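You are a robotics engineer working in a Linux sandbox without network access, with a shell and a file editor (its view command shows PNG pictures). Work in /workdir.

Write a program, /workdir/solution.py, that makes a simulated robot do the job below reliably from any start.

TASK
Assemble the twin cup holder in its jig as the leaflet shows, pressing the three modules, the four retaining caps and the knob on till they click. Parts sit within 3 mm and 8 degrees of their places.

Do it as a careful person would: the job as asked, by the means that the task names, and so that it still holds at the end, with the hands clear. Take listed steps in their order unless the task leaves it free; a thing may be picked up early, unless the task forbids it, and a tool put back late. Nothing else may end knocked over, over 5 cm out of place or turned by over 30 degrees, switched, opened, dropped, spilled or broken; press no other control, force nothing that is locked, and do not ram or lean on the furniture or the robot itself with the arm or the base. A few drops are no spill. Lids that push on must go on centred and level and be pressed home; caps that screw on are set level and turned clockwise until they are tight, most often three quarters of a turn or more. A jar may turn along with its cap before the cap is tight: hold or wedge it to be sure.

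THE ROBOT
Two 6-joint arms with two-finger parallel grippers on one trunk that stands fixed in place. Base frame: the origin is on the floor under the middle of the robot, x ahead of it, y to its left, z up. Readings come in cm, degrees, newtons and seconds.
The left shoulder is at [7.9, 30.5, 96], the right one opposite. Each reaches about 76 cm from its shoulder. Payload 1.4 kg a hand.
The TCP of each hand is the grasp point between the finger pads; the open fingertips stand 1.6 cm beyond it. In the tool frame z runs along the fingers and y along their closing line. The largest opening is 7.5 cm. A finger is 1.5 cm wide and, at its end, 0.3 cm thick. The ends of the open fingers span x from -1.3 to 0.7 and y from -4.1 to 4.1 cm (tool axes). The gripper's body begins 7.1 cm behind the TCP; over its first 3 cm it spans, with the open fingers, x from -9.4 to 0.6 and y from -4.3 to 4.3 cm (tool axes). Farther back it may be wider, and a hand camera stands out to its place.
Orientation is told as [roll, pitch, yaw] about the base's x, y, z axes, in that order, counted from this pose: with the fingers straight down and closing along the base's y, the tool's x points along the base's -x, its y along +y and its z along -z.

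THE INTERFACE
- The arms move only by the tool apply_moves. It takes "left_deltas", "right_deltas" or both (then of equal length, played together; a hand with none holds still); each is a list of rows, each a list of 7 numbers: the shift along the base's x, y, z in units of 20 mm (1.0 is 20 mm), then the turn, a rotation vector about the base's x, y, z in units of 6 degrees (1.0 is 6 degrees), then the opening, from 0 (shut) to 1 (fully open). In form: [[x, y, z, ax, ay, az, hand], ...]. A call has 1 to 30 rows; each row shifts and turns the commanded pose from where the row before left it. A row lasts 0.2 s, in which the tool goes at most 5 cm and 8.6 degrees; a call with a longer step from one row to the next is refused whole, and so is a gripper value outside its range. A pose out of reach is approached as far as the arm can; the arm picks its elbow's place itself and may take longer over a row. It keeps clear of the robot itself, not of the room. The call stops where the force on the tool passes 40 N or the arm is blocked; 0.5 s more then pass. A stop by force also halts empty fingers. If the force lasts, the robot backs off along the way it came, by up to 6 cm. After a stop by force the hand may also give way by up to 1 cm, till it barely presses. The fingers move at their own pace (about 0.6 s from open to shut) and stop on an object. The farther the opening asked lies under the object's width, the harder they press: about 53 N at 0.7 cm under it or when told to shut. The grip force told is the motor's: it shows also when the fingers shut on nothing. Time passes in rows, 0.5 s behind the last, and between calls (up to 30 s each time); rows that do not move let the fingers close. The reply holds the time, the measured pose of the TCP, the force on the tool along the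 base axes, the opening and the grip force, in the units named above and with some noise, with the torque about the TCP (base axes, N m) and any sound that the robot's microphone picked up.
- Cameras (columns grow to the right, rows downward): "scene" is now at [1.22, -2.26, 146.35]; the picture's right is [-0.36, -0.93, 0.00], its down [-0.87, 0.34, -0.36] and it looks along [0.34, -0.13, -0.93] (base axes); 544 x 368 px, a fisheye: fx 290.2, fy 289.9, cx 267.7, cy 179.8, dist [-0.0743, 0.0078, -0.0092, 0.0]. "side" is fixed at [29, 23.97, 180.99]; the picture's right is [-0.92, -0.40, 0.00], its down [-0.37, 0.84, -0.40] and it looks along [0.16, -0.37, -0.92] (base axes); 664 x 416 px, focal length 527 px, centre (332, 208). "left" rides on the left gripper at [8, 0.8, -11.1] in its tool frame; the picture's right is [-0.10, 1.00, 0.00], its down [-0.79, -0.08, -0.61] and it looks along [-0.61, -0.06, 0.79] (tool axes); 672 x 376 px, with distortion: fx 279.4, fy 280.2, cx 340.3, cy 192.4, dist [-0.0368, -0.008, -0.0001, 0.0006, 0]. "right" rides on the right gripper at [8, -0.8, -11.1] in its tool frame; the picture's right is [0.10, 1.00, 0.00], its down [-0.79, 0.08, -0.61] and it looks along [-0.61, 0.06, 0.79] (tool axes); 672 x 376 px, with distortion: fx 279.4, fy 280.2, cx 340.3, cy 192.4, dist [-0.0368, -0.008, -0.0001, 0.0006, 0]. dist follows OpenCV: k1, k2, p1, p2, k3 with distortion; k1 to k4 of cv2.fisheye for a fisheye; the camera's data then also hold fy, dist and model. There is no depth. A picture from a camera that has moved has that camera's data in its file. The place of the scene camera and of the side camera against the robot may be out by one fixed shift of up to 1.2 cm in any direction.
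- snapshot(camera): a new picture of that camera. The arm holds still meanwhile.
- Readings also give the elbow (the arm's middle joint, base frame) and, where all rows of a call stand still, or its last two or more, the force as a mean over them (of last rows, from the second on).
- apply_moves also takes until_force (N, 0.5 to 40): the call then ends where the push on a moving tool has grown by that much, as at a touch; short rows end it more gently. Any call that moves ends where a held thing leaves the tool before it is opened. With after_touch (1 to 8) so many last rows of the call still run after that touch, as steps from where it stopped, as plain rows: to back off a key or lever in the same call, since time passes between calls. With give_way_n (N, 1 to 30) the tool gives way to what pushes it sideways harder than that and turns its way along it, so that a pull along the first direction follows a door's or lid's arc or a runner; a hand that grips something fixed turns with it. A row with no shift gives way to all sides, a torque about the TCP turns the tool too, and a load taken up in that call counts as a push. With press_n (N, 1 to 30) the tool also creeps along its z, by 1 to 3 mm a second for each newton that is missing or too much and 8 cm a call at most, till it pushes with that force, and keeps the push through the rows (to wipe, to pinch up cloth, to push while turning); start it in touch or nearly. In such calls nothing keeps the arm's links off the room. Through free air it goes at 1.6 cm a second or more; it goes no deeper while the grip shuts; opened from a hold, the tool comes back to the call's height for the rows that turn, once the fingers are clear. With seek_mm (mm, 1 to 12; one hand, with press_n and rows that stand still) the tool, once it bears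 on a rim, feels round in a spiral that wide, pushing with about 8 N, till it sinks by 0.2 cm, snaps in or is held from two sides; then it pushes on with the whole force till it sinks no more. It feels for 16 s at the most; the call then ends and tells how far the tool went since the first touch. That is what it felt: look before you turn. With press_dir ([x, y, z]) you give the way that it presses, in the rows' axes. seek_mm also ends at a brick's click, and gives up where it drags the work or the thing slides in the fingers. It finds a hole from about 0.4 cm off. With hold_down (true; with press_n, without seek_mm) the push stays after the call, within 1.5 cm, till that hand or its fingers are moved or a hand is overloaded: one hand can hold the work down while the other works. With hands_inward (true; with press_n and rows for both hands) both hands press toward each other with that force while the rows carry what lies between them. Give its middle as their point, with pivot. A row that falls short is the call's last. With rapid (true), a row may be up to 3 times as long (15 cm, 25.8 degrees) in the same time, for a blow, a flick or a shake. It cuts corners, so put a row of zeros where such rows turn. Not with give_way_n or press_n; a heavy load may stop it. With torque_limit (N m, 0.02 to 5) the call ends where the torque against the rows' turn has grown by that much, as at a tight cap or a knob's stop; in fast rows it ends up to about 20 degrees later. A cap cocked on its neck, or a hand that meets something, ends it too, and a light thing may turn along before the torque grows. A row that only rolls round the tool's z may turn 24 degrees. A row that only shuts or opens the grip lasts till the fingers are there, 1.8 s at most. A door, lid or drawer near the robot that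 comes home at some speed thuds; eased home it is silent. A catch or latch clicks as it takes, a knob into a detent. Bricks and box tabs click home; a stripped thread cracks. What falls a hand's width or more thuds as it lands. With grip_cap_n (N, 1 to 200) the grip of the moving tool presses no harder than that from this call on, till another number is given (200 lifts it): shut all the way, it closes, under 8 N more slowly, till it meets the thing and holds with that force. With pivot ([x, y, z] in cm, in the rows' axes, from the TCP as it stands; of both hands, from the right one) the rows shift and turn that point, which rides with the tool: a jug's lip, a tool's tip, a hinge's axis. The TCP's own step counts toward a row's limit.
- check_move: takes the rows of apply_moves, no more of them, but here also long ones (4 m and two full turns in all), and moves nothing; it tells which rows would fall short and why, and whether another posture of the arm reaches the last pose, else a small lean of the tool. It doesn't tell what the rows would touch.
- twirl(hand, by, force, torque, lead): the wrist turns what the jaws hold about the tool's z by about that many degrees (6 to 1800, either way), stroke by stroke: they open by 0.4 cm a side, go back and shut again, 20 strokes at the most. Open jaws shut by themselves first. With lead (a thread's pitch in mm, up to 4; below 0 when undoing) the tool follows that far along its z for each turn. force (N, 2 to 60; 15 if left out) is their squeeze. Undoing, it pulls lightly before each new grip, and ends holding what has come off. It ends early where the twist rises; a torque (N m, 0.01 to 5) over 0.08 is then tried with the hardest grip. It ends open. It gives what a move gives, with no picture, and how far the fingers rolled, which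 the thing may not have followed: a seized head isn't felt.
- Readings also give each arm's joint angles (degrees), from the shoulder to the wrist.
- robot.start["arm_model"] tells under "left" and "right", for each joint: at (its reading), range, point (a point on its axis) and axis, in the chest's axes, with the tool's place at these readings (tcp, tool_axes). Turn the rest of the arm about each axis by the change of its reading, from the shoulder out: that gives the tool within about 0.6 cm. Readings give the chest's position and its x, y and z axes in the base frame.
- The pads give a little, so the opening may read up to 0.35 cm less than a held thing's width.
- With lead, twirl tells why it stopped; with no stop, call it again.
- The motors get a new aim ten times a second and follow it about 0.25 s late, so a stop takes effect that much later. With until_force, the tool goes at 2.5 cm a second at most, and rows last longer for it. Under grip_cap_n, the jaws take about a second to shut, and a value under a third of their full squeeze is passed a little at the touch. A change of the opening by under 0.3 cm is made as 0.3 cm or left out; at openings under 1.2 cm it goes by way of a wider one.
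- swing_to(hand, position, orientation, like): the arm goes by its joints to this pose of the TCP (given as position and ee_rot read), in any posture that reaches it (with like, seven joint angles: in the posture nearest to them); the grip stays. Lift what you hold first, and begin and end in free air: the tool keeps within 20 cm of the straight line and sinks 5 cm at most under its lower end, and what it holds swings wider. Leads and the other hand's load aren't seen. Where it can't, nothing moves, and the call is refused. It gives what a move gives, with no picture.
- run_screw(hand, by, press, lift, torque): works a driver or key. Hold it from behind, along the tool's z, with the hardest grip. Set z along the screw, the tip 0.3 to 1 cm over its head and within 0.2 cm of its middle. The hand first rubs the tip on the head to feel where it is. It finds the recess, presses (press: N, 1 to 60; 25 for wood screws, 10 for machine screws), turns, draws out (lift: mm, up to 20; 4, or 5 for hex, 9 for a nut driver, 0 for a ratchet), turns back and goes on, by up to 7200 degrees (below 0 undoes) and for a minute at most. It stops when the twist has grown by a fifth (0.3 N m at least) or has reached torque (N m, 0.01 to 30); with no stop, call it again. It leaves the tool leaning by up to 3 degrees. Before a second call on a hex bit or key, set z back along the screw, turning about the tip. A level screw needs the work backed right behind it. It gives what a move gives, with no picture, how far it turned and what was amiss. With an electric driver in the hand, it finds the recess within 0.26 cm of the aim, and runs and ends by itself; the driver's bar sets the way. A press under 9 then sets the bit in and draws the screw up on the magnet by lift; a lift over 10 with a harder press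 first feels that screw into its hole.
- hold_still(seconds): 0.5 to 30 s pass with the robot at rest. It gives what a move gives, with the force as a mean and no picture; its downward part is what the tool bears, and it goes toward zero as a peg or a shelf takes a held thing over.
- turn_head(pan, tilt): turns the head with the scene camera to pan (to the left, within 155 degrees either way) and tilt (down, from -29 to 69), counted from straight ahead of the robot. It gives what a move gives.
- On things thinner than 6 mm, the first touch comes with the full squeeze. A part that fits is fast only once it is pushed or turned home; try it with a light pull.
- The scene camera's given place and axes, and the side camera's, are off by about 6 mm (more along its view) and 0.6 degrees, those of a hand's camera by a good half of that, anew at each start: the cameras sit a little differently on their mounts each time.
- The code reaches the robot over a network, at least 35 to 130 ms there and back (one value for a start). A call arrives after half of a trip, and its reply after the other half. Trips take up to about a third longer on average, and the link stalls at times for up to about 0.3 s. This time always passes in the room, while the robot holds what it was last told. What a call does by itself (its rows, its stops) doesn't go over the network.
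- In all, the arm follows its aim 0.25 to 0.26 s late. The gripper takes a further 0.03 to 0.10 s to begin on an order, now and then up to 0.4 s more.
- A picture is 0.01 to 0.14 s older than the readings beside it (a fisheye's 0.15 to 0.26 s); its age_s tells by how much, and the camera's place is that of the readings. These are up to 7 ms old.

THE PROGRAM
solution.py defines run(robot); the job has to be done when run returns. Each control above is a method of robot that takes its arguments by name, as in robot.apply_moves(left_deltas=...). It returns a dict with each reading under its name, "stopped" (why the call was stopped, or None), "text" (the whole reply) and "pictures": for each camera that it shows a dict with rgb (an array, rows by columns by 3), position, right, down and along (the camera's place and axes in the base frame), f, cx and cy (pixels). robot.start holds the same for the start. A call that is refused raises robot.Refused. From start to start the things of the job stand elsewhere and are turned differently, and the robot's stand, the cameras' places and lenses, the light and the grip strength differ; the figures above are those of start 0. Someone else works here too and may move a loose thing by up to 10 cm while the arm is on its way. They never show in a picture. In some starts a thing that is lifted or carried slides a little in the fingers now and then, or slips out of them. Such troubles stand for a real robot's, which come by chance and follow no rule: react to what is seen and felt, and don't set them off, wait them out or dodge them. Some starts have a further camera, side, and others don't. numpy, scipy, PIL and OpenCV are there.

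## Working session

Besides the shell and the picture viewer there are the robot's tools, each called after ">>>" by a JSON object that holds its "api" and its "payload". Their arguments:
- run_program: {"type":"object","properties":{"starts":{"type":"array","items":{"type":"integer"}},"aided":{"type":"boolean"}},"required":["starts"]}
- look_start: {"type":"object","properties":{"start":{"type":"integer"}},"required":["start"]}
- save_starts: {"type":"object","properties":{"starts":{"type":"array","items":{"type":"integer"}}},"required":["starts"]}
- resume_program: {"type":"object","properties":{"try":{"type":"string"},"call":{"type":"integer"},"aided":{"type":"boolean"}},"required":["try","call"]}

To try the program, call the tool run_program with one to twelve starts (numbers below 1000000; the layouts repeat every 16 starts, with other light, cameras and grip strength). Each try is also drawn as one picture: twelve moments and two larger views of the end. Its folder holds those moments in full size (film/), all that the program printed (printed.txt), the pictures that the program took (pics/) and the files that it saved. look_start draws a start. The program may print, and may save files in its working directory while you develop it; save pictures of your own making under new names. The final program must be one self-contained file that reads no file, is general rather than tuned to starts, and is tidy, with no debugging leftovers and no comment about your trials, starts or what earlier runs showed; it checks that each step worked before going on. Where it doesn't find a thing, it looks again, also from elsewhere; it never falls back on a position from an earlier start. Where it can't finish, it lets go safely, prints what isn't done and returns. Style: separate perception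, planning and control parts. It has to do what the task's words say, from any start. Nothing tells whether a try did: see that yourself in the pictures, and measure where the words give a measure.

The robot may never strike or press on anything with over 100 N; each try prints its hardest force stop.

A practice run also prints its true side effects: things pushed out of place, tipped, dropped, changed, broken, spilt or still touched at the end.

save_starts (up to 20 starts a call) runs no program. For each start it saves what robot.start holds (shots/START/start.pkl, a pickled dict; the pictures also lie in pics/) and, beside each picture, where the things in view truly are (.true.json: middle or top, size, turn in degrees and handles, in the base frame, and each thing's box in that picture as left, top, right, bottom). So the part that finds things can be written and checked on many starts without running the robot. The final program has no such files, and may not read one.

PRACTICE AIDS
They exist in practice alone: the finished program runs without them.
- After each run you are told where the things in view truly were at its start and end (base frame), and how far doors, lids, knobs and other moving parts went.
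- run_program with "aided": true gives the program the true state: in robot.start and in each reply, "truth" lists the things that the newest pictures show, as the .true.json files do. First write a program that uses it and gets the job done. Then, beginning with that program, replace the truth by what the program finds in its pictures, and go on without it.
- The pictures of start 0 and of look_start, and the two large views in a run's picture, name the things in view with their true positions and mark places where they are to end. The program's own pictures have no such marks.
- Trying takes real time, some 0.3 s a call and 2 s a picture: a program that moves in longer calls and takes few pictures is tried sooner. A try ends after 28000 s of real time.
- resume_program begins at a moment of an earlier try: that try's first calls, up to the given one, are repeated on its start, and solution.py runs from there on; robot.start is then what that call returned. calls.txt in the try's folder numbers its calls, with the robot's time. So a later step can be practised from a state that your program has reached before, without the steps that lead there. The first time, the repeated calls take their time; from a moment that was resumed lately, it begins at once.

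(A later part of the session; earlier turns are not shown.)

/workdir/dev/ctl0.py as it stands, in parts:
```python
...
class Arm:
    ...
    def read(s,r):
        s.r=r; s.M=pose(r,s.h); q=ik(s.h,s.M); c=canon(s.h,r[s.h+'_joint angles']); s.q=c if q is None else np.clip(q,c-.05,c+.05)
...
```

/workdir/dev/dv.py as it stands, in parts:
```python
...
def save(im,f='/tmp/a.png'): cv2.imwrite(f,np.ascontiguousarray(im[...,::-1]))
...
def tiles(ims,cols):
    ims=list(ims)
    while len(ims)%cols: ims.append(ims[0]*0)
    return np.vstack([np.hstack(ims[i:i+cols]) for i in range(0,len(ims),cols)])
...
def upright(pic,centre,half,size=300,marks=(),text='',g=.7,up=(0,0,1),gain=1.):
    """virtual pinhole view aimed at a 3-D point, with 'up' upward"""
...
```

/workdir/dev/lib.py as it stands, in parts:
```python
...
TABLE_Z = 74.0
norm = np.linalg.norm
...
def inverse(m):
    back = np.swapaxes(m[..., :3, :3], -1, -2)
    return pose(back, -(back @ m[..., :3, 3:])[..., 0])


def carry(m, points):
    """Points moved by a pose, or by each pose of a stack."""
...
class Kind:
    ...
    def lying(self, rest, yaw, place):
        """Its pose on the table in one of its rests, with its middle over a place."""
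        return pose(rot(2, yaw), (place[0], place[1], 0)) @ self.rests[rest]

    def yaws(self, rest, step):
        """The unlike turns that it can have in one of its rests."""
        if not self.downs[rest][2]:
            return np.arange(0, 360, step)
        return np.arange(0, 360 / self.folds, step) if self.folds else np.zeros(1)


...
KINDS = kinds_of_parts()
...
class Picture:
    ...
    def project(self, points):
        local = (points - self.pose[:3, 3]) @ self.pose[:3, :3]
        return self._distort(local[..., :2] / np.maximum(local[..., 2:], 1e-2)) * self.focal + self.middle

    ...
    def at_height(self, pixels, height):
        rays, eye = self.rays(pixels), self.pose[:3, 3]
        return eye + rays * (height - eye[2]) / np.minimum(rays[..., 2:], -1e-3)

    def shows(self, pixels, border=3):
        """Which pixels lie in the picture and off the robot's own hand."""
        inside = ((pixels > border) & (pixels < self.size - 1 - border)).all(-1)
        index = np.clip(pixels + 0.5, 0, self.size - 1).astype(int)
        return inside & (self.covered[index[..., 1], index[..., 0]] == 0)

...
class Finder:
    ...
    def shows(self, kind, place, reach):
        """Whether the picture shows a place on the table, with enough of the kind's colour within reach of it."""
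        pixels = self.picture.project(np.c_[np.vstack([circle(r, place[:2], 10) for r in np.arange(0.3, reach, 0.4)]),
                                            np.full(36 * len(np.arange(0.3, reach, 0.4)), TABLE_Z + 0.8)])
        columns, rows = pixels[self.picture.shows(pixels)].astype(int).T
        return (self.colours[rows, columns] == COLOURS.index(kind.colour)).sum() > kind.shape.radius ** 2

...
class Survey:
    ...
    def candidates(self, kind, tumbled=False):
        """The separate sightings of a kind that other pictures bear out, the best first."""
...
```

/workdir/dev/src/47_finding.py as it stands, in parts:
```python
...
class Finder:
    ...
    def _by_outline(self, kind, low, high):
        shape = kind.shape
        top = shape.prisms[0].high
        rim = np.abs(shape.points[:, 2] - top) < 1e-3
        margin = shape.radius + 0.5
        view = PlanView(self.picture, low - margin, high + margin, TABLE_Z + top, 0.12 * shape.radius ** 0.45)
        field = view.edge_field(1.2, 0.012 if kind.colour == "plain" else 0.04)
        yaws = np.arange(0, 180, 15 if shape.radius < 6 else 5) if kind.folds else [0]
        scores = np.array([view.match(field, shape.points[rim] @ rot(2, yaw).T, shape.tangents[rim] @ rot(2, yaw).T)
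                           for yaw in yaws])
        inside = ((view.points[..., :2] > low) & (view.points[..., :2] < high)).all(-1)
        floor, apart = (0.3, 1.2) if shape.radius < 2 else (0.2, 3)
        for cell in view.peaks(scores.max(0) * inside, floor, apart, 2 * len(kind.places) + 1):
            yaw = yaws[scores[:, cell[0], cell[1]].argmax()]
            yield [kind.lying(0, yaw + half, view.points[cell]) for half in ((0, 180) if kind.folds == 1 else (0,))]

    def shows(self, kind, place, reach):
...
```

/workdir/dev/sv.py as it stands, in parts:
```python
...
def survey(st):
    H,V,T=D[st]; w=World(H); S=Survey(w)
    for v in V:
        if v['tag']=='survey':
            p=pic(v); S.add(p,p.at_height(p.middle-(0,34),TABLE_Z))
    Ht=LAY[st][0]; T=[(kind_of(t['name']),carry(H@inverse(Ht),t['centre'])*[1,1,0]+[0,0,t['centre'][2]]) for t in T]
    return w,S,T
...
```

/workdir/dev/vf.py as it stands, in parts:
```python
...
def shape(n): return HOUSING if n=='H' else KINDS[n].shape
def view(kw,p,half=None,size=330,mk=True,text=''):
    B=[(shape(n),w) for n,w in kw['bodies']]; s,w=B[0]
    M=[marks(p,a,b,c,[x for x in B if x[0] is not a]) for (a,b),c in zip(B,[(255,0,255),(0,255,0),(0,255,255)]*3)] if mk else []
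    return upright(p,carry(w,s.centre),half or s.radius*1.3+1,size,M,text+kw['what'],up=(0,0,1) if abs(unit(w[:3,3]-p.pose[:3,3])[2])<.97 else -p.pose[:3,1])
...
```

```bash
cd /workdir/dev; cat src/70_arm.py src/80_fit.py
```

```text
# ======================================================================================
# Control: one arm
# ======================================================================================

class Halted(Exception):
    """A move was stopped before its end."""


class Arm:
    """Moves one arm by its joints, aiming past each target by what the joint's friction holds back."""

    def __init__(self, robot, hand):
        self.robot, self.hand = robot, hand
        self.grip, self.trend = MAX_OPENING, np.zeros(6)
        self.friction = np.array([0.37, 1.6, 1.0, 0.85, 0.7, 0.75])
        self.droop, self.lessons = np.array([0.0, -0.3, 0.0, -0.12, 0.0, 0.05]), np.zeros(6)
        self.reply = self.q = self.width = self.aim = None
        self.clicks, self.random = 0, np.random.default_rng(0)
        self._read(robot.start)
        mount = fit_camera_mount(Picture(robot.start["pictures"][hand]), camera_mount(hand), self.width)
        self.calibration = Calibration(hand, mount)

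    @property
    def tool(self):
        return self.calibration.tool(self.q, self.trend)

    def _read(self, reply):
        """Takes the joint angles from a reply, refined by the finer figures of the tool's pose."""
        side, angles = SIDE[self.hand], reply[self.hand + "_joint angles"]
        q = np.array([-side * angles[0], angles[1], angles[3], angles[4], side * (angles[5] - 90), side * angles[6]])
        rotation = Rotation.from_euler("xyz", reply[self.hand + "_ee_rot"], degrees=True).as_matrix() @ FINGERS_DOWN
        points, axes, _, tool = joint_axes(self.hand, q)
        scale = np.repeat([3.0, 1.0], 3)
        slopes = np.c_[np.cross(axes, tool[:3, 3] - points) * DEG, axes] * scale
        error = gap(pose(rotation, reply[self.hand + "_position"]), tool) * scale
        q = q + np.linalg.solve(slopes @ slopes.T + np.eye(6), slopes @ error)
        if self.q is not None:
            self.trend = np.clip(self.trend + np.where(np.abs(q - self.q) > 0.1, (q - self.q) / 0.2, 0), -1, 1)
        self.reply, self.q, self.width = reply, q, reply[self.hand + "_width"]

    def take_over(self):
        """Sets the robot's commanded pose to where the arm is, so that it is known from here on."""
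        self.aim = self.q + self.droop
        tool = forward(self.hand, self.aim)
        angles = Rotation.from_matrix(tool[:3, :3] @ FINGERS_DOWN).as_euler("xyz", degrees=True)
        self._read(self.robot.swing_to(hand=self.hand, position=tool[:3, 3].tolist(), orientation=angles.tolist(),
                                       like=list(self.reply[self.hand + "_joint angles"])))

    def send(self, aims, **options):
        """Commands the joint aims, one a row."""
        rows = []
        for aim in aims:
            step = gap(forward(self.hand, aim), forward(self.hand, self.aim))
            count = int(max(norm(step[:3]) / 4.9, norm(step[3:]) / 8.5)) + 1
            rows += [[*(step / count / np.repeat([2, 6], 3)).tolist(), self.grip / MAX_OPENING]] * count
            self.aim = aim
        for first in range(0, len(rows), 30):
            self._read(self.robot.apply_moves(**{self.hand + "_deltas": rows[first:first + 30]}, **options))
            self.clicks += "click" in self.reply["text"]
            for line in self.reply["text"].split("\n")[21:]: log('  TEXT', line)  #dbg
            if self.reply["stopped"]:
                reason = self.reply["stopped"]
                self.take_over()
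                raise Halted(reason)

    def aims_for(self, targets):
        """The aims that draw the joints through the targets; a joint at rest is left in balance."""
        here, aims = self.q, []
        drag = np.zeros(6)
        for target in targets:
            moving = np.abs(target - here) > 0.02
            drag = np.where(moving, np.sign(target - here), drag)
            here = np.where(moving, target, here)
            aims.append(here + self.droop + drag * self.friction)
        return aims

    def follow(self, targets, rest=1, free=False):
        """Runs through the joint targets, one a row, and rests for some rows. In free air it learns the friction."""
        start, aims = self.q, self.aims_for(targets)
        self.send(aims + aims[-1:] * rest)
        if free and rest:
            lead = self.aim - targets[-1] - self.droop
            path = np.array([start, *targets])
            run = np.sign(lead) * (targets[-1] - path)
            clear = (run.max(0) > 1.0) & (run.min(0) > -0.02) & (np.abs(lead) > 0.1)
            rate = clear * np.maximum(1 / (4 + self.lessons), 0.06)
            short = np.clip(targets[-1] - self.q, -0.6, 0.6)
            self.friction, self.droop = self.friction + rate * short * np.sign(lead), self.droop + rate * short
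            self.lessons += clear

    def glide(self, waypoints, rest=1, pace=1.0, free=False):
        """Moves smoothly through the joint waypoints."""
        path = np.array([self.q, *waypoints])
        tools = forward(self.hand, path)
        steps = gap(tools[1:], tools[:-1])
        rows = np.max([norm(steps[:, :3], axis=1) / 4, norm(steps[:, 3:], axis=1) / 7,
                       np.abs(np.diff(path, axis=0)).max(1) / 7], axis=0) / pace
        marks = np.r_[0, np.cumsum(rows + 1e-6)]
        count = int(marks[-1] + min(2.0, 2 * marks[-1])) + 1
        speed = np.minimum(np.minimum(np.arange(1, count + 1), np.arange(count, 0, -1)), 3)
        places = np.cumsum(speed) / speed.sum() * marks[-1]
        self.follow(np.stack([np.interp(places, marks, joint) for joint in path.T], 1), rest, free)

    def readings_for(self, tools):
        """The joint readings along a way of tool poses, with the play that the way takes up."""
        rough = self.calibration.readings(tools, self.trend)
        trend = np.clip(self.trend + (rough - self.calibration.readings(self.tool, self.trend)) / 0.2, -1, 1)
        return self.calibration.readings(tools, trend)

    def slide(self, tool, pace=0.3, free=False):
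        """Moves the tool straight to a pose."""
        self.glide(self.readings_for(straight(self.tool, tool)), 1, pace, free)

    def wrist_step(self, point, offset, yaw=0.0):
        """The step of shoulder and wrist that shifts a point on the tool and turns it about the vertical."""
        points, axes, _, tool = joint_axes(self.hand, self.q + self.calibration.values[9:15])
        slopes = np.c_[np.cross(axes, carry(tool, point) - points) * DEG, axes[:, 2]]
        step = np.zeros(6)
        step[[1, 3, 4, 5]] = np.linalg.solve(slopes[[1, 3, 4, 5]].T, np.r_[offset, yaw])
        return step

    def trim(self, held, goal, tolerance=0.1, tries=8):
        """Brings a frame that rides on the tool to a pose, with the joints that move most finely."""
        extra = np.zeros(6)
        for _ in range(tries):
            error = gap(goal, self.tool @ held)
            if norm(error[:3]) > 1.0 or norm(error[3:5]) > 1.8:
                self.slide(goal @ inverse(held), 0.15)
                continue
            if np.abs(error[:3] * (1, 1, 0.4)).max() < tolerance and abs(error[5]) < 0.7:
                return True
            step = self.wrist_step(held[:3, 3], error[:3], error[5])
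            step *= np.abs(step) > np.array([0, 1.6, 0, 1.2, 1.6, 0]) * tolerance + (0, 0, 0, 0, 0, 0.4)
            start = self.q
            self.send([self.aims_for([start + step])[0] + extra * (extra * step > 0)] * 2)
            log('    trim', step[[1, 3, 4, 5]], self.q - start)  #dbg
            stuck = (step != 0) & (np.abs(self.q - start) < 0.05)
            extra = np.where(stuck, extra * (extra * step > 0) + 0.15 * np.sign(step), 0)
        return False

    def arc(self, tool, point, height):
        """The pose that a tool pose becomes when the shoulder alone raises a point on it by a height."""
        points, axes, _, _ = joint_axes(self.hand, self.calibration.readings(tool) + self.calibration.values[9:15])
        centre = points[1] + self.calibration.values[:3]
        angle = height / np.cross(axes[1], carry(tool, point) - centre)[2] / DEG
        return shift(*centre) @ pose(turn(axes[1] * angle)) @ shift(*-centre) @ tool

    def lower(self, point, depth, force=0.0):
        """Lowers a point on the tool with the shoulder alone, while friction holds the other joints."""
        step = self.wrist_step(point, -depth * Z_AXIS) * np.eye(6)[1]
        shares = np.linspace(0, 1, int(abs(depth) / 0.3) + 3)[1:]
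        self.push([self.q + step * share for share in shares], np.outer(shares ** 3, -force * Z_AXIS), point)

    def push(self, targets, forces, point, rest=1):
        """Runs through the joint targets while a point on the tool puts the forces (N) on what it touches."""
        aims = [aim + torques_for(self.hand, q, force, carry(forward(self.hand, q), point)) / STIFFNESS
                for aim, q, force in zip(self.aims_for(targets), targets, forces)]
        self.send(aims + aims[-1:] * rest)

    def stir(self, point, radius, force, yaw=0.0):
        """Rubs a point on the tool round in a widening circle with the wrist, while it presses down."""
        angles = np.arange(1, 17) * 45.0 + self.random.uniform(0, 360)
        sizes = np.interp(np.arange(16), (0, 10, 14, 15), (0.4, 1, 1, 0))
        steps = [self.wrist_step(point, rot(2, angle) @ X_AXIS * radius * size, yaw * size * np.sin(0.6 * angle * DEG))
                 for angle, size in zip(angles, sizes)]
        targets = self.q + np.array(steps) * (0, 0, 0, 1, 1, 1) + np.outer(np.arange(1, 17), np.eye(6)[1]) * 0.025
        self.push(targets, [-force * Z_AXIS] * len(targets), point)

        self.grip = float(np.clip(opening, 0, MAX_OPENING))
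        self.send([self.aim])

    def relax(self):
        """Takes all push out of the arm, without moving it."""
        self.send([self.q + self.droop])

    def look(self):
        """A picture from the hand's camera, placed by the calibration."""
        picture = Picture(self.robot.snapshot(camera=self.hand)["pictures"][self.hand])
        self.place(picture)
        picture.cover_hand(self.tool, self.width)
        return picture

    def place(self, picture):
        picture.pose = self.tool @ self.calibration.camera()


# ======================================================================================
# Control: fitting a held part
# ======================================================================================

DOWN = -Z_AXIS


class Fitter:
    """Brings a held part into its place. The arm is soft, so the housing's walls can guide the part."""

    TILT, INSET = 7.0, 0.25

    def __init__(self, hold, move, watcher):
        self.hold, self.arm, self.kind, self.watcher = hold, hold.arm, hold.part.kind, watcher
        self.goal, self.release = move.goal, move.release
        self.mouth = lifted(self.goal, self.kind.entry)

    def offset(self, point=(0, 0, 0)):
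        """Where a point of the part is, in the part's axes, from where it is as the part enters."""
        return carry(inverse(self.mouth) @ self.hold.now, point) - point

    def hover(self, landing, point, height, tolerance):
        """Brings the part to where the shoulder alone will lower it to a pose."""
        held = self.hold.pose @ shift(*point)
        start = self.arm.arc(landing @ inverse(self.hold.pose), held[:3, 3], height) @ held
        return self.arm.trim(held, start, tolerance)

    def touch(self, point, depth, force=1.0):
        """Lowers the part till a point of it is so deep, or till it rests on something."""
        on_tool = carry(self.hold.pose, point)
        self.arm.lower(on_tool, self.offset(point)[2] + depth, force)
        if self.offset(point)[2] > 0.05 - depth / 2:
            self.arm.lower(on_tool, self.offset(point)[2] + depth, force + 1.2)

    def sink(self, force):
        """Pushes the part straight down to where it is let go."""
        arm, now = self.arm, self.hold.now
        end = lifted(self.goal, self.release - 0.1)
        tools = straight(now, end, 0.45) @ inverse(self.hold.pose)
        arm.push(arm.readings_for(tools), [force * DOWN] * len(tools), self.hold.pose[:3, 3])

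    def corner_first(self, signs):
        """Dips one corner of the tilted part into the pocket, slides it against the walls and rights it."""
        arm, way = self.arm, np.r_[signs, 0.0]
        body = self.kind.shape.prisms[0]
        corner = way * (body.vertices().max(0) - body.bevel / 2)

        def at(height, share, inset=0.0):
            return (self.mouth @ shift(*(corner - way * inset + height * Z_AXIS))
                    @ pose(turn(np.cross(Z_AXIS, way) * self.TILT * share)) @ shift(*-corner))

        self.hover(at(-0.1, 1, self.INSET), corner, 0.55, 0.12)
        log(' hover', self.offset(corner) * (*signs, 1))  #dbg
        self.touch(corner, 0.15)
        inside = -self.offset(corner)[:2] * signs
        log(' touch', self.offset(corner) * (*signs, 1))  #dbg
        if inside.min() < 0.03 or inside.max() > 0.55:
            return False
        point, push = carry(self.hold.pose, corner), self.mouth[:3, :3] @ unit(way)
        step = arm.wrist_step(point, self.mouth[:3, :2] @ (signs * (inside + 0.03)) + 0.1 * DOWN) * (0, 1, 0, 1, 1, 0)
        step[1] = max(step[1], 0.05)
        arm.push([arm.q + step] * 4, np.outer((1.5, 1.5, 2, 3), DOWN) + np.outer((1, 2, 2.3, 2.3), push), point, 0)
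        depth = self.offset(corner)[2]
        log(' bias', self.offset(corner) * (*signs, 1))  #dbg
        if (self.offset(corner)[:2] * signs).max() > 0.7:
            return False
        poses = [at(depth - lower, share) for lower, share in zip((0.03, 0.08, 0.15, 0.25, 0.4), (0.8, 0.6, 0.4, 0.2, 0))]
        arm.push(arm.readings_for(np.array(poses) @ inverse(self.hold.pose)),
                 3 * DOWN + np.outer((2.3, 2.3, 2, 1.5, 0.5), push), point, 0)
        log(' right', self.offset())  #dbg
        self.sink(3.0)
        log(' sunk', self.offset())  #dbg
        return self.offset()[2] < -0.6

    def level(self, tolerance, deep, yaw=0.0):
        """Lowers the level part, and stirs it if it comes to rest too high."""
        origin = np.zeros(3)
        self.hover(self.mouth, origin, 0.35, tolerance)
        log(' hover', self.offset())  #dbg
        self.touch(origin, deep + 0.1)
        log(' touch', self.offset())  #dbg
        for radius in (0.15, 0.25):
            if self.offset()[2] > -deep:
                self.arm.stir(self.hold.pose[:3, 3], radius, 1.5, yaw)
                log(' stir', self.offset())  #dbg
        return self.offset()[2] < -deep

    def press(self, forces=(10, 18, 26, 33)):
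        """Presses the held part down, harder and harder, till it clicks."""
        arm, before = self.arm, self.arm.clicks
        last = 3.0
        for force in forces:
            start = arm.q if last == 3.0 else start
            step = arm.wrist_step(self.hold.pose[:3, 3], 0.1 * DOWN) * np.eye(6)[1]
            arm.push([start + step] * 3, np.outer(np.linspace(last, force, 4)[1:], DOWN), self.hold.pose[:3, 3], 1)
            last = force
            log(' press', force, self.offset(), arm.reply[arm.hand + '_wrist_force'], arm.clicks - before)  #dbg
            if arm.clicks > before:
                break
        arm.push([start] * 3, np.outer((0.6, 0.3, 0.0), last * DOWN), self.hold.pose[:3, 3], 0)
        arm.relax()
        return arm.clicks > before
```

```bash
cd /workdir/dev; cat xh.py exp_survey.py build.py dbg.py rec.py o.sh vf.py dv.py sv.py
```

```text
# ---- experiment harness (development only)
import time,pickle,traceback,os,rec
START=int(os.getcwd().split('start')[-1].split('_')[0]) if 'start' in os.getcwd() else 0
def kind_of(n):
    for k in ('knob','mat','ring','finger','bezel','charger','lamp','dimmer','cap'):
        if k in n: return 'grip finger' if k=='finger' else k
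def startup(robot,hands=HANDS,views=4):
    arms={h:Arm(robot,h) for h in HANDS}; first={}
    for h,a in arms.items():
        p=Picture(robot.start['pictures'][h]); a.place(p); p.cover_hand(a.tool,a.width)
        F=search_outline(p,HOUSING,(25,-55),(80,40),HOUSING_TOP+np.array([-2,0,2]),np.arange(-110,-69,4),.3)
        f=max((fit_housing(p,w,1.5) for v,w in F[:2]),key=lambda f:f.support); first[h]=(p,f)
    H=pickle.load(open('/workdir/dev/lay.pkl','rb'))[START%16][0].copy(); H[2,3]=HOUSING_TOP
    for h,a in arms.items():
        p,f=first[h]
        if f.support>.7:
            for k in range(2): a.calibration.views=[]; a.calibration.learn(a.q,a.trend,p,f,H)
        a.calibration.local=np.eye(4); a.take_over(); a.grip=3.; a.glide([a.calibration.readings(PARK[h])])
    robot.note('H',H=H); world=World(H); W=Watcher(world)
    for h in hands:
        a=arms[h]; az=-SIDE[h]*22
        for yaw,lean,x,y,z in [(0,15,0,0,11),(65,10,-6,0,8),(-20,35,5,3,8),(-70,10,0,-2,8),(10,-10,0,-3,9)][:views]:
            a.calibration.local=np.eye(4); a.glide([a.calibration.readings(pose(attitude(az+yaw,lean),carry(H,[x,y,z])))],free=True); W.anchor(a,a.look(),doubt=1.)
        a.calibration.local=np.eye(4); a.glide([a.calibration.readings(pose(attitude(0,15),(44,20*SIDE[h],96))),a.calibration.readings(PARK[h])])
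    for k,c,yaw,size in pickle.load(open('/workdir/dev/lay.pkl','rb'))[START%16][1]:
        K=KINDS[kind_of(k)]; world.add(Part(K,K.lying(1 if K.name in('dimmer','lamp','charger') else 0,yaw,c)))
    return arms,world,W
def space_of(arms,world,part=None):
    return Space(Relief(world.bodies(part)),np.vstack([world.ground,world.housing[:2,3]+circle(20,step=30)]),{h:a.calibration for h,a in arms.items()})
def travel(arms,world,a,T,hold=None,opening=None):
    load=np.zeros((0,3)) if hold is None else carry(hold.pose,hold.part.kind.shape.skin[::5])
    if opening is not None: a.grip=opening
    a.calibration.local=np.eye(4)
    a.glide(transit(space_of(arms,world,hold and hold.part),a.hand,a.tool,T,max(a.width,a.grip),load),free=True)
def on_floor(K,w):
    rest=int(np.argmin([w[2,:3]@d for d in K.downs])); R=w[:3,:3]@K.rests[rest][:3,:3].T
    if not K.folds and abs(w[2,2])<.5:
        v=w[:3,2]; u=K.rests[len(K.rests)-1][:3,2]; return K.lying(len(K.rests)-1,(np.arctan2(v[1],v[0])-np.arctan2(u[1],u[0]))/DEG,carry(w,K.shape.centre))
    down=-w[2,:3]; axes=np.vstack([np.eye(3),-np.eye(3)]); d=axes[np.argmax(axes@down)]; v=w[:3,:3]@d; s=np.cross(v,-Z_AXIS)
    c=carry(w,K.shape.centre); R=turn(unit(s)*np.arcsin(min(1,norm(s)))/DEG)@w[:3,:3]; w=pose(R,c-R@K.shape.centre)
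    return lifted(w,TABLE_Z-carry(w,K.shape.vertices)[:,2].min())
def pick(arms,world,W,part,places,wide=True):
    K=part.kind
    for tries in range(3):
        t0=time.process_time(); m=Router(K,space_of(arms,world,part),world.ground,world.housing).first_move(part.pose,places)
        if m.cost>=NEVER: log('no plan'); return None,None
        a=arms[m.hand]; old=part.pose; log('plan',K.name,m.hand,'lean',round(lean_of(part.pose@m.grasp)),round(lean_of(m.goal@m.grasp)),'cost',float(m.cost),'place',m.place,m.release,'pad',carry(m.grasp,PAD),'cpu',time.process_time()-t0)
        for o in arms.values():
            if o is not a and norm(o.tool[:3,3]-PARK[o.hand][:3,3])>4: travel(arms,world,o,PARK[o.hand])
        T=part.pose@m.grasp; up=max(4.5,carry(part.pose,K.shape.vertices)[:,2].max()-TABLE_Z+3)
        travel(arms,world,a,lifted(T,up),opening=m.width+OPENING_MARGIN)
        s=W.on_table(a,part,wide and tries==0); part.pose=on_floor(K,most_like(K,s.fit.pose,old)); g=gap(part.pose,old)
        if norm(g[:3])<1.5 and norm(g[3:])<12: break
    T=part.pose@m.grasp; P=shift(*PAD)
    a.slide(lifted(T,1.8)); a.trim(P,lifted(T,1.8)@P,.2); a.slide(T,.15); log(' at',gap(T@P,a.tool@P))
    if K.flat: a.lower(PAD,max(a.tool[2,3]-T[2,3],0)+.1,.7); log(' low',gap(T@P,a.tool@P))
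    held=inverse(a.tool)@part.pose; nominal=inverse(m.grasp); R=held[:3,:3]
    a.set_grip(0); log(' grip',a.width,m.width,gap(T@P,a.tool@P))
    pinch=carry(inverse(held),PAD); ax=m.grasp[:3,1]; pinch=pinch-ax*((pinch-carry(m.grasp,PAD))@ax); s=np.cross(R@ax,Y_AXIS); R=turn(unit(s)*np.arcsin(norm(s))/DEG)@R
    hold=Hold(a,part,pose(R,PAD-R@pinch),a.width)
    a.slide(lifted(a.tool,4),.4); W.in_hand(hold,a.look(),1.5)
    return hold,m
def release(hold,up=4.5):
    a=hold.arm; a.relax(); hold.part.pose=hold.now; a.set_grip(hold.width+.1+RELEASE_MARGIN); a.slide(lifted(a.tool,up),.3)
def do_part(arms,world,W,part):
    K=part.kind; H=world.housing
    for n in range(4):
        hold,m=pick(arms,world,W,part,world.free_places(K),n==0)
        if hold is None: return
        a=hold.arm
        if m.place is not None: break
        T=m.goal@inverse(hold.pose); travel(arms,world,a,lifted(T,2.),hold); a.slide(T,.15); a.lower(hold.pose[:3,3],hold.now[2,3]-m.goal[2,3]+.1,.5); log(' set',gap(hold.now,m.goal)); release(hold); part.pose=on_floor(K,part.pose)
    travel(arms,world,a,lifted(m.goal,K.entry+.9)@inverse(hold.pose),hold); F=Fitter(hold,m,W)
    for attempt in range(4):
        W.over_housing(hold)
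        if K.name in('grip finger','lamp','dimmer','charger'): ok=F.corner_first(np.array([-1,(1,-1)[attempt%2]]))
        else: ok=F.level({'mat':.15,'ring':.08,'bezel':.06}.get(K.name,.06),{'mat':.6,'ring':.3,'bezel':.5}.get(K.name,.3),.5*(K.name=='bezel'))
        log('ATTEMPT',K.name,attempt,ok)
        if ok: break
        a.relax(); W.over_housing(hold); log(' seen',F.offset()); a.slide(lifted(m.goal,K.entry+.9)@inverse(hold.pose),.2)
    if K.flat and K.name!='ring' or K.name in('cap','knob'): F.sink(2.); log(' sunk',F.offset())
    if K.clicks and ok:
        a.relax(); W.over_housing(hold); log(' seen',F.offset())
        if m.release or K.name in ('lamp','dimmer'):
            a.set_grip(hold.width+.6); low=finger_points(a.tool,a.width)[:,2].min(); top=HOUSING_TOP+K.places[m.place][2,3]+K.shape.prisms[0].high
            a.slide(lifted(a.tool,max(0,top-.35-low)),.15); a.set_grip(0); log(' regrip',a.width); hold.pose=inverse(a.tool)@lifted(m.goal,.2)
        log('PRESS',F.press())
    release(hold); part.place=m.place; s,step=W.in_place(a,part,m.place); part.pose=nudge(m.goal,step)
def do_kinds(robot,names,hands=('right',)):
    robot=rec.Rec(robot); arms,world,W=startup(robot,hands); done=set()
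    for name in names:
        K=KINDS[name]; P=[p for p in world.parts if p.kind is K and p not in done]
        part=min(P,key=lambda p:min(abs(norm(p.middle[:2]-BASE[h][:2])-42) for h in hands)); done.add(part)
        try: do_part(arms,world,W,part)
        except Halted as e: log('HALTED',e); raise
exec(open('/workdir/dev/xh.py').read())
def run(robot):
    robot=rec.Rec(robot)
    arms={h:Arm(robot,h) for h in HANDS}; first={}
    for h,a in arms.items():
        p=Picture(robot.start['pictures'][h]); a.place(p); p.cover_hand(a.tool,a.width)
        F=search_outline(p,HOUSING,(25,-55),(80,40),HOUSING_TOP+np.array([-2,0,2]),np.arange(-110,-69,4),.3)
        f=max((fit_housing(p,w,1.5) for v,w in F[:2]),key=lambda f:f.support); first[h]=(p,f); log(h,f.support,f.pose[:3,3],heading(f.pose))
    p=Picture(robot.start['pictures']['scene'])
    F=search_outline(p,HOUSING,(25,-55),(80,40),[HOUSING_TOP],np.arange(-110,-69,4),.3)
    f=max((fit_edges(p,HOUSING,w,spread((2,2,1),(.5,.5,5)),(),(3,2,2)) for v,w in F[:2]),key=lambda f:f.support); log('scene',f.support,f.pose[:3,3],heading(f.pose))
    good=[f] if f.support>.6 else [f for p,f in first.values() if f.support>.7]
    H=pose(rot(2,np.mean([heading(f.pose) for f in good])),np.r_[np.mean([f.pose[:2,3] for f in good],0),HOUSING_TOP])
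    T=pickle.load(open('/workdir/dev/lay.pkl','rb'))[START%16][0]; log('true',T[:3,3],heading(T))
    for h,a in arms.items():
        p,f=first[h]
        if f.support>.7:
            for k in range(2): a.calibration.views=[]; a.calibration.learn(a.q,a.trend,p,f,H)
        a.calibration.local=np.eye(4); a.take_over(); a.glide([a.calibration.readings(PARK[h])])
    robot.note('H',H=H); world=World(H); W=Watcher(world)
    world.ground=carry(H,np.c_[rectangle(-44,32,-19,22),np.zeros(4)])[:,:2]
    space=Space(Relief(world.bodies()),world.ground,{h:a.calibration for h,a in arms.items()})
    def go(a,T):
        a.calibration.local=np.eye(4); a.glide(transit(space,a.hand,a.tool,T,7.5),free=True)
    spots=[carry(H,[x,y,-6.]) for k,y in enumerate((-10,6,21)) for x in (-36,-21,-6,9,24)[::1-2*(k%2)]]
    side=[min(HANDS,key=lambda h:norm(s-BASE[h])) for s in spots]
    for h in ('left','right'):
        a=arms[h]
        for d,b,l in ((30,0,10),(22,60,5),(22,0,35),(22,-60,5)):
            c,T=viewpoint(space,h,H[:3,3],d,b,l)
            if c<NEVER:
                go(a,T); robot.note('house',q=a.q,trend=a.trend,tool=a.tool,width=a.width,hand=h); W.anchor(a,a.look(),doubt=1.)
        for s,hh in zip(spots,side):
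            if hh==h:
                c,T=viewpoint(space,h,s,33); log('view',h,carry(inverse(H),s),c,lean_of(T),T[:3,3])
                if c<NEVER: go(a,T); robot.note('survey',q=a.q,trend=a.trend,tool=a.tool,width=a.width,hand=h); a.look()
        if h=='right' and START in (1,3):
            a.grip=0.
            for y in (-4,8):
                T=pose(attitude(heading(H),60),carry(H,[31.5,y,6.])); go(a,T)
                for x in np.arange(33,39.1,1.):
                    T=pose(T[:3,:3],carry(H,[x,y,6.])); a.slide(T,.15); e=gap(T,a.tool)
                    log('wall',y,x,carry(inverse(H)@a.tool,TIP),a.reply['right_wrist_force'])
                    if norm(e[:2])>1.2: break
                a.slide(pose(T[:3,:3],carry(H,[29.5,y,6.])))
            a.grip=7.5
        go(a,PARK[h])
    log('end')
import sys,glob,re
src=''.join(open(f).read() for f in sorted(glob.glob('/workdir/dev/src/*.py')))
src=src.replace("import itertools\n","import itertools\nimport sys; sys.path.insert(0,'/workdir/dev'); from dbg import log, dump  #dbg\n",1)
open('/workdir/dev/lib.py','w').write(src)
if len(sys.argv)>1:
    if sys.argv[1]=='final': src=''.join(l for l in src.splitlines(True) if '#dbg' not in l); extra=''
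    elif sys.argv[1]=='debug': extra='\n'+open('/workdir/dev/exp_debug.py').read()
    else: extra='\n'+open(f'/workdir/dev/{sys.argv[1]}.py').read()
    open('/workdir/solution.py','w').write(src.rstrip('\n')+'\n'+extra)
import numpy as np, re
ROBOT=[None]; F=[None]
def fmt(x):
    if isinstance(x,(float,np.floating)): return f'{x:.2f}'
    if isinstance(x,np.ndarray): return '['+' '.join(f'{v:.2f}' for v in x.ravel())+']'
    return str(x)
def log(*a):
    if ROBOT[0] is None: return
    if F[0] is None: F[0]=open('out.txt','a')
    print(f'{ROBOT[0].t:.0f}',re.sub(r'(?<![\d.])(-?)0\.',r'\1.',' '.join(map(fmt,a))),file=F[0],flush=True)
N=[0]
def dump(tag,p,*bodies):
    if ROBOT[0] is None: return ''
    ROBOT[0].note('fit',what=tag,pose=p.pose,covered=np.packbits(p.covered),bodies=list(bodies)); N[0]+=1
    return f'#{N[0]-1}'
"""Development wrapper: records every call and reply to log.pkl."""
import pickle, time, atexit
class Rec:
    def __init__(s, robot):
        s._r=robot; s.start=robot.start; s.Refused=robot.Refused; s.log=[('start',{},robot.start,0.0)]; s.t0=time.time()
        s.f=open('log.pkl','wb'); pickle.dump(s.log[0],s.f); s.n=0; s.t=0
        import dbg; dbg.ROBOT[0]=s
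    def __getattr__(s,name):
        fn=getattr(s._r,name)
        def call(**kw):
            s.n+=1
            r=fn(**kw)
            q=dict(r); s.t=r.get('t',s.t)
            pickle.dump((name,kw,q,time.time()-s.t0),s.f); s.f.flush()
            return r
        return call
    def note(s,tag,**kw):
        pickle.dump(('note:'+tag,kw,{},time.time()-s.t0),s.f); s.f.flush()
def load(path):
    out=[]
    with open(path+'/log.pkl','rb') as f:
        while True:
            try: out.append(pickle.load(f))
            except (EOFError,pickle.UnpicklingError): return out
#!/bin/bash
# o.sh RUN [exclude-pattern]
grep -v -E "    trim|TEXT (chest|head)|${2:-anchor}" /workdir/runs/$1/out.txt | tr -s ' ' | cut -c1-${3:-130}
"""python vf.py RUN idx,idx,... [half] [nomarks]: crops of the fits noted in a run"""
from dv import *
def fits(run):
    out=[]; last=None
    for n,kw,r,t in rec.load('/workdir/runs/'+run):
        if n=='snapshot': last=r['pictures'][kw['camera']]
        if n=='note:fit':
            p=Picture(last,kw['pose']); p.covered=np.unpackbits(kw['covered'])[:p.covered.size].reshape(p.covered.shape); out.append((kw,p))
    return out
def shape(n): return HOUSING if n=='H' else KINDS[n].shape
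def view(kw,p,half=None,size=330,mk=True,text=''):
    B=[(shape(n),w) for n,w in kw['bodies']]; s,w=B[0]
    M=[marks(p,a,b,c,[x for x in B if x[0] is not a]) for (a,b),c in zip(B,[(255,0,255),(0,255,0),(0,255,255)]*3)] if mk else []
    return upright(p,carry(w,s.centre),half or s.radius*1.3+1,size,M,text+kw['what'],up=(0,0,1) if abs(unit(w[:3,3]-p.pose[:3,3])[2])<.97 else -p.pose[:3,1])
if __name__=='__main__':
    ims=[]
    for spec in sys.argv[1].split('+'):
        run,idx=spec.split(':'); F=fits(run)
        for i in (range(len(F)) if idx=='all' else map(int,idx.split(','))): ims.append(view(*F[i],float(sys.argv[2]) if len(sys.argv)>2 and float(sys.argv[2]) else None,int(sys.argv[4]) if len(sys.argv)>4 else 330,len(sys.argv)<4 or sys.argv[3]=='1',f'{i} '))
    save(tiles(ims,min(len(ims),4 if len(ims)<13 else 6)))
"""Development helpers."""
import sys; sys.path.insert(0,'/workdir/dev')
from lib import *
from shots import shots
import rec, pickle, time
np.set_printoptions(precision=2,suppress=True,linewidth=170)
def gam(im,g=0.6): return (255*(im/255.)**g).astype('u1')
def save(im,f='/tmp/a.png'): cv2.imwrite(f,np.ascontiguousarray(im[...,::-1]))
def told(r,h): return pose(Rotation.from_euler('xyz',r[h+'_ee_rot'],degrees=True).as_matrix()@FINGERS_DOWN,r[h+'_position'])
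def tiles(ims,cols):
    ims=list(ims)
    while len(ims)%cols: ims.append(ims[0]*0)
    return np.vstack([np.hstack(ims[i:i+cols]) for i in range(0,len(ims),cols)])
def crop(pic,centre,half,size=300,marks=(),text='',g=.7):
    """zoomed crop round a 3-D point; marks: list of (points3d, colour)"""
    c=pic.project(np.array(centre,float)); w=half*280/norm(centre-pic.pose[:3,3]); k=size/(2*w)
    M=np.array([[k,0,size/2-k*c[0]],[0,k,size/2-k*c[1]]]); im=cv2.warpAffine(gam(pic.rgb,g),M,(size,size),flags=cv2.INTER_CUBIC)
    for P,col in marks:
        if len(P):
            for u in pic.project(P)@M[:,:2].T+M[:,2]:
                if np.abs(u).max()<5000: cv2.circle(im,(int(u[0]*8),int(u[1]*8)),8,col,-1,cv2.LINE_AA,3)
    for i,t in enumerate(text.split('\n')): cv2.putText(im,t,(3,12+13*i),0,.42,(255,255,0),1,cv2.LINE_AA)
    return im
def marks(pic,shape,where,col=(255,0,255),others=()): return (carry(where,shape.points[edges_in_view(pic,shape,where,others)]),col)
def upright(pic,centre,half,size=300,marks=(),text='',g=.7,up=(0,0,1),gain=1.):
    """virtual pinhole view aimed at a 3-D point, with 'up' upward"""
    centre=np.array(centre,float); e=pic.pose[:3,3]; z=unit(centre-e); x=unit(np.cross(z,up)); y=np.cross(z,x); d=norm(centre-e)
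    u=(np.arange(size)-size/2+.5)/size*2*half; P=centre+u[None,:,None]*x+u[:,None,None]*y
    im=gam(np.clip(pic.sample(pic.rgb,pic.project(P),cv2.INTER_CUBIC)*gain,0,255),g)
    for Q,col in marks:
        if len(Q):
            v=np.asarray(Q)-e; v=np.c_[v@x,v@y]/(v@z)[:,None]*d/half*size/2+size/2-.5
            for w in v:
                if np.abs(w).max()<5000: cv2.circle(im,(int(w[0]*8),int(w[1]*8)),7,col,-1,cv2.LINE_AA,3)
    for i,t in enumerate(text.split('\n')): cv2.putText(im,t,(3,12+13*i),0,.42,(255,255,0),1,cv2.LINE_AA)
    return im
def escore(pic,shape,where,others=(),cap=.08,mean=False):
    i=edges_in_view(pic,shape,where,others)
    if len(i)<2: return 0.
    px,n=pic.normals(carry(where,shape.points[i]),shape.tangents[i]@where[:3,:3].T)
    o,s,l=pic.edge_strength(px,n,1); v=np.sqrt(np.minimum(s[:,len(o)//2]/l.mean(1),3*cap)/cap)
    return v.mean() if mean else v.sum()
def scan(make,P,views,keys,span,n=9,rounds=2,refit=None,mean=True):
    P=dict(P)
    for r in range(rounds):
        for k in keys:
            sp=(span[k] if isinstance(span,dict) else span)/(1+r); xs=P[k]+np.linspace(-sp,sp,n); sc=[]
            for x in xs:
                sh=make({**P,k:x}); sc.append(sum(escore(p,sh,w,mean=mean) for p,w in views))
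            sc=np.array(sc); j=int(np.clip(sc.argmax(),1,n-2)); c=np.polyfit(xs[j-1:j+2]-xs[j],sc[j-1:j+2],2)
            P[k]=float(xs[j]+np.clip(-c[1]/2/min(c[0],-1e-9),-sp/4,sp/4))
        if refit: views=refit(make(P),views)
        print({k:round(v,3) for k,v in P.items()},flush=True)
    return P,views
MASK=np.zeros((376,672),'u1')
cv2.fillPoly(MASK,[np.array([[120,305],[160,245],[262,148],[276,150],[264,300],[345,296],[345,335],[405,335],[408,165],[422,162],[545,300],[480,376],[130,376]])],1)
def load_views(run):
    """pictures of a data run with their readings; housing pose"""
    L=rec.load('/workdir/runs/'+run); H=[kw['H'] for n,kw,r,t in L if n=='note:H'][0]; start=L[0][2]
    return [s for s in shots(run)],H,start
def calibrate(run,h,verbose=False):
    S,H,start=load_views(run); S=[s for s in S if s['cam']==h]
    cal=Calibration(h,fit_camera_mount(Picture(start['pictures'][h]),camera_mount(h),7.5)); out=[]
    for s in S:
        n=s['note']; p=Picture(s['pic'],n['tool']@cal.mount); p.cover_hand(n['tool'],n['width']); f=fit_housing(p,H,.5 if len(out)>2 else 1.5)
        s['p']=p; s['f']=f; s['ok']=f.support>.75 and f.count>200
        if s['ok']:
            e=gap(cal.tool(n['q'],n['trend']),H@inverse(f.pose)@p.pose@inverse(cal.camera())); cal.learn(n['q'],n['trend'],p,f,H); s['pred']=e; out.append(s)
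    for s in S:
        n=s['note']; s['model']=cal.tool(n['q'],n['trend'])@cal.camera()
        if s['ok']: s['true']=H@inverse(s['f'].pose)@s['p'].pose; s['res']=gap(s['model']@inverse(cal.camera()),s['true']@inverse(cal.camera()))
    return cal,S,H,start
def kind_of(n):
    for k in ('knob','mat','ring','finger','bezel','charger','lamp','dimmer','cap'):
        if k in n: return 'grip finger' if k=='finger' else k
def pic_of(v,key='pose'):
    p=Picture(v['pic'],v[key]); p.cover_hand(v[key]@inverse(v['model'])@v['tool'],v['width']); return p
def plot(series,xr,yr,size=(260,240),title=''):
    """series: list of (x,y,colour[,line])"""
    w,h=size; im=np.full((h,w,3),255,'u1'); X=lambda x:(np.asarray(x)-xr[0])/(xr[1]-xr[0])*w; Y=lambda y:h-(np.asarray(y)-yr[0])/(yr[1]-yr[0])*h
    for r,f,vert in ((xr,X,1),(yr,Y,0)):
        st=10**np.floor(np.log10((r[1]-r[0])/2.5)); st*=5 if (r[1]-r[0])/st>20 else 2 if (r[1]-r[0])/st>10 else 1
        for v in np.arange(np.ceil(r[0]/st)*st,r[1],st):
            c=int(f(v)); col=(120,)*3 if abs(v)<1e-9 else (220,)*3
            cv2.line(im,(c,0),(c,h),col) if vert else cv2.line(im,(0,c),(w,c),col)
            cv2.putText(im,f'{v:.3g}' if abs(v)>1e-9 else '0',(c+1,h-3) if vert else (1,c-1),0,.3,(0,0,0),1,cv2.LINE_AA)
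    for s in series:
        P=np.c_[X(s[0]),Y(s[1])].clip(-1000,3000)
        if len(s)>3: cv2.polylines(im,[np.int32(P*8)],False,s[2],1,cv2.LINE_AA,3)
        for p in P: cv2.circle(im,(int(p[0]*8),int(p[1]*8)),14,s[2],-1,cv2.LINE_AA,3)
    cv2.putText(im,title,(25,12),0,.42,(0,0,0),1,cv2.LINE_AA); cv2.rectangle(im,(0,0),(w-1,h-1),(0,0,0)); return im
from dv import *
import lib
D=pickle.load(open('d016.pkl','rb')); LAY=pickle.load(open('lay.pkl','rb'))
def pic(v):
    p=Picture(v['pic'],v['pose']); p.cover_hand(v['tool'],v['width']); return p
def survey(st):
    H,V,T=D[st]; w=World(H); S=Survey(w)
    for v in V:
        if v['tag']=='survey':
            p=pic(v); S.add(p,p.at_height(p.middle-(0,34),TABLE_Z))
    Ht=LAY[st][0]; T=[(kind_of(t['name']),carry(H@inverse(Ht),t['centre'])*[1,1,0]+[0,0,t['centre'][2]]) for t in T]
    return w,S,T
if __name__=='__main__':
    for st in map(int,sys.argv[1].split(',')):
        w,S,T=survey(st); print('start',st)
        for K in (KINDS[kind_of(k)] for k in sys.argv[2].split(',')) if len(sys.argv)>2 else sorted(KINDS.values(),key=lambda k:-k.shape.radius):
            t0=time.process_time(); C=S.candidates(K); dt=time.process_time()-t0; out=[]
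            for s in C[:len(K.places)+2]:
                e=min([norm(s.middle[:2]-c[:2]) for n,c in T if n==K.name],default=99); ov=any(overlap(K,s.fit.pose,p) for p in w.parts)
                out.append(f'{s.score:.2f}'+('x' if ov else '')+(f'[{e:.1f}]' if e<2.5 else '(%.0f,%.0f)'%tuple(carry(inverse(w.housing),s.middle)[:2])))
                if w.missing(K) and not ov and s.score>.4: w.add(Part(K,settled(K,s.fit.pose)))
            print(f' {K.name[:6]} {dt:.1f}s',*out,'MISSING' if w.missing(K) else '',end=' |')
        print()
```

```bash
cd /workdir/dev; python - <<'E'
import re
s=open('src/47_finding.py').read()
old="""            yaw = yaws[scores[:, cell[0], cell[1]].argmax()]
            yield [kind.lying(0, yaw + half, view.points[cell]) for half in ((0, 180) if kind.folds == 1 else (0,))]
"""
new="""            # The rim that matched may be the upper or the lower one.
            yaw, level = yaws[scores[:, cell[0], cell[1]].argmax()], TABLE_Z + shape.prisms[0].bevel
            places = [view.points[cell], self.picture.at_height(view.pixels[cell], level)]
            yield [kind.lying(0, yaw + half, place) for place in places for half in ((0, 180) if kind.folds == 1 else (0,))]
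"""
assert old in s
open('src/47_finding.py','w').write(s.replace(old,new))
E
python build.py; timeout 550 python sv.py 0,1,2,3,4,5,6 mat,ring,knob,cap
```

```text
start 0
 mat 2.2s 0.94[0.8] 0.94[0.8]  | ring 4.0s 0.95[1.0] 0.91[1.0] 0.55(-6,18) 0.53(6,18)  | knob 2.7s 0.80(-44,10) 0.75[1.0] 0.55(22,-11)  | cap 5.6s 0.91(21,-11) 0.89(30,16) 0.89[0.9] 0.88(18,7) 0.61(4,-12) 0.60(-0,12)  |
start 1
 mat 1.8s 0.93[1.8] 0.93[2.3]  | ring 3.8s 0.96[2.4] 0.90[1.4] 0.48(-6,16) 0.44(5,16)  | knob 2.4s 0.78[1.0] 0.73(-44,10) 0.46(0,11)  | cap 4.7s 0.93(29,-3) 0.89(7,-15) 0.86(4,-9) 0.78[0.7] 0.60(14,-14) 0.57(-12,-20)  |
start 2
 mat 1.7s 0.94[1.0] 0.91[0.9]  | ring 3.7s 0.91[1.2] 0.90[1.0] 0.54(4,19) 0.53(-7,19)  | knob 2.3s 0.82[1.0] 0.69(-44,10) 0.54(12,-13)  | cap 5.0s 0.90[0.8] 0.87(17,3) 0.87(17,-15) 0.85(11,-13) 0.63(29,-10) 0.57(5,27)  |
start 3
 mat 2.6s 0.92[1.8] 0.91[1.6]  | ring 4.5s 0.97[1.4] 0.88[1.9] 0.59(-7,16) 0.52(4,16)  | knob 2.3s 0.87[1.8] 0.75(-44,10) 0.57(32,3)  | cap 5.8s 0.88[2.0] 0.88[1.4] 0.86(24,5) 0.85(18,7) 0.64x(17,20) 0.62(32,2)  |
start 4
 mat 1.1s 0.95[2.3] 0.93(-37,-11)  | ring 3.5s 0.97[1.4] 0.91[1.8] 0.63(-2,17) 0.48(9,15)  | knob 2.4s 0.82[2.3] 0.78(-44,10) 0.59(-4,-16)  | cap 5.4s 0.89(-6,-9) 0.88(21,-11) 0.87[2.4] 0.82[2.4] 0.64(-31,3) 0.60(-3,-16)  |
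start 5
 mat 1.4s 0.94[1.0] 0.75[1.7]  | ring 3.9s 0.98[1.1] 0.93[1.0] 0.56(-7,20) 0.56(5,20)  | knob 2.1s 0.47(-0,14) 0.46(21,-0) 0.45(21,-16)  | cap 5.1s 0.88[0.8] 0.88(21,-15) 0.87(29,-6) 0.87(25,-10) 0.59(21,-1) 0.54(-11,12)  |
start 6
 mat 2.3s 0.93[1.0] 0.91[1.1]  | ring 4.7s 0.96[1.0] 0.92[1.0] 0.52(-4,16) 0.45(7,14)  | knob 2.6s 0.79[0.7] 0.51(-9,13) 0.50(16,27)  | cap 5.6s 0.90[0.8] 0.85(27,-6) 0.84[0.9] 0.84(4,-13) 0.67(12,5) 0.63(20,26)  |
```

```bash
cd /workdir/dev; cat > t1.py <<'E'
from sv import *
ims=[]
for st in (0,1,4,5):
    w,S,T=survey(st); K=KINDS['knob']
    C=S.candidates(K)
    if st==5:
        c=[c for n,c in T if n=='knob'][0]; print(carry(inverse(w.housing),c)); P=[c]
    else: P=[s.middle for s in C[:2]]
    for c in P:
        V=sorted([f for f,_ in S.views if f.picture.shows(f.picture.project(c),-5)],key=lambda f:norm(f.eye-c))[:2 if st!=5 else 4]
        print(st,len(V))
        for f in V: ims.append(upright(f.picture,c,2.5 if st!=5 else 5,250,text=f'{st} {carry(inverse(w.housing),c)[:2].round()} d{norm(f.eye-c):.0f}'))
save(tiles(ims,4))
E
python t1.py
```

```text
0 2
0 2
1 2
1 2
4 2
4 2
[17.8  8.2 -5.3]
5 4
```

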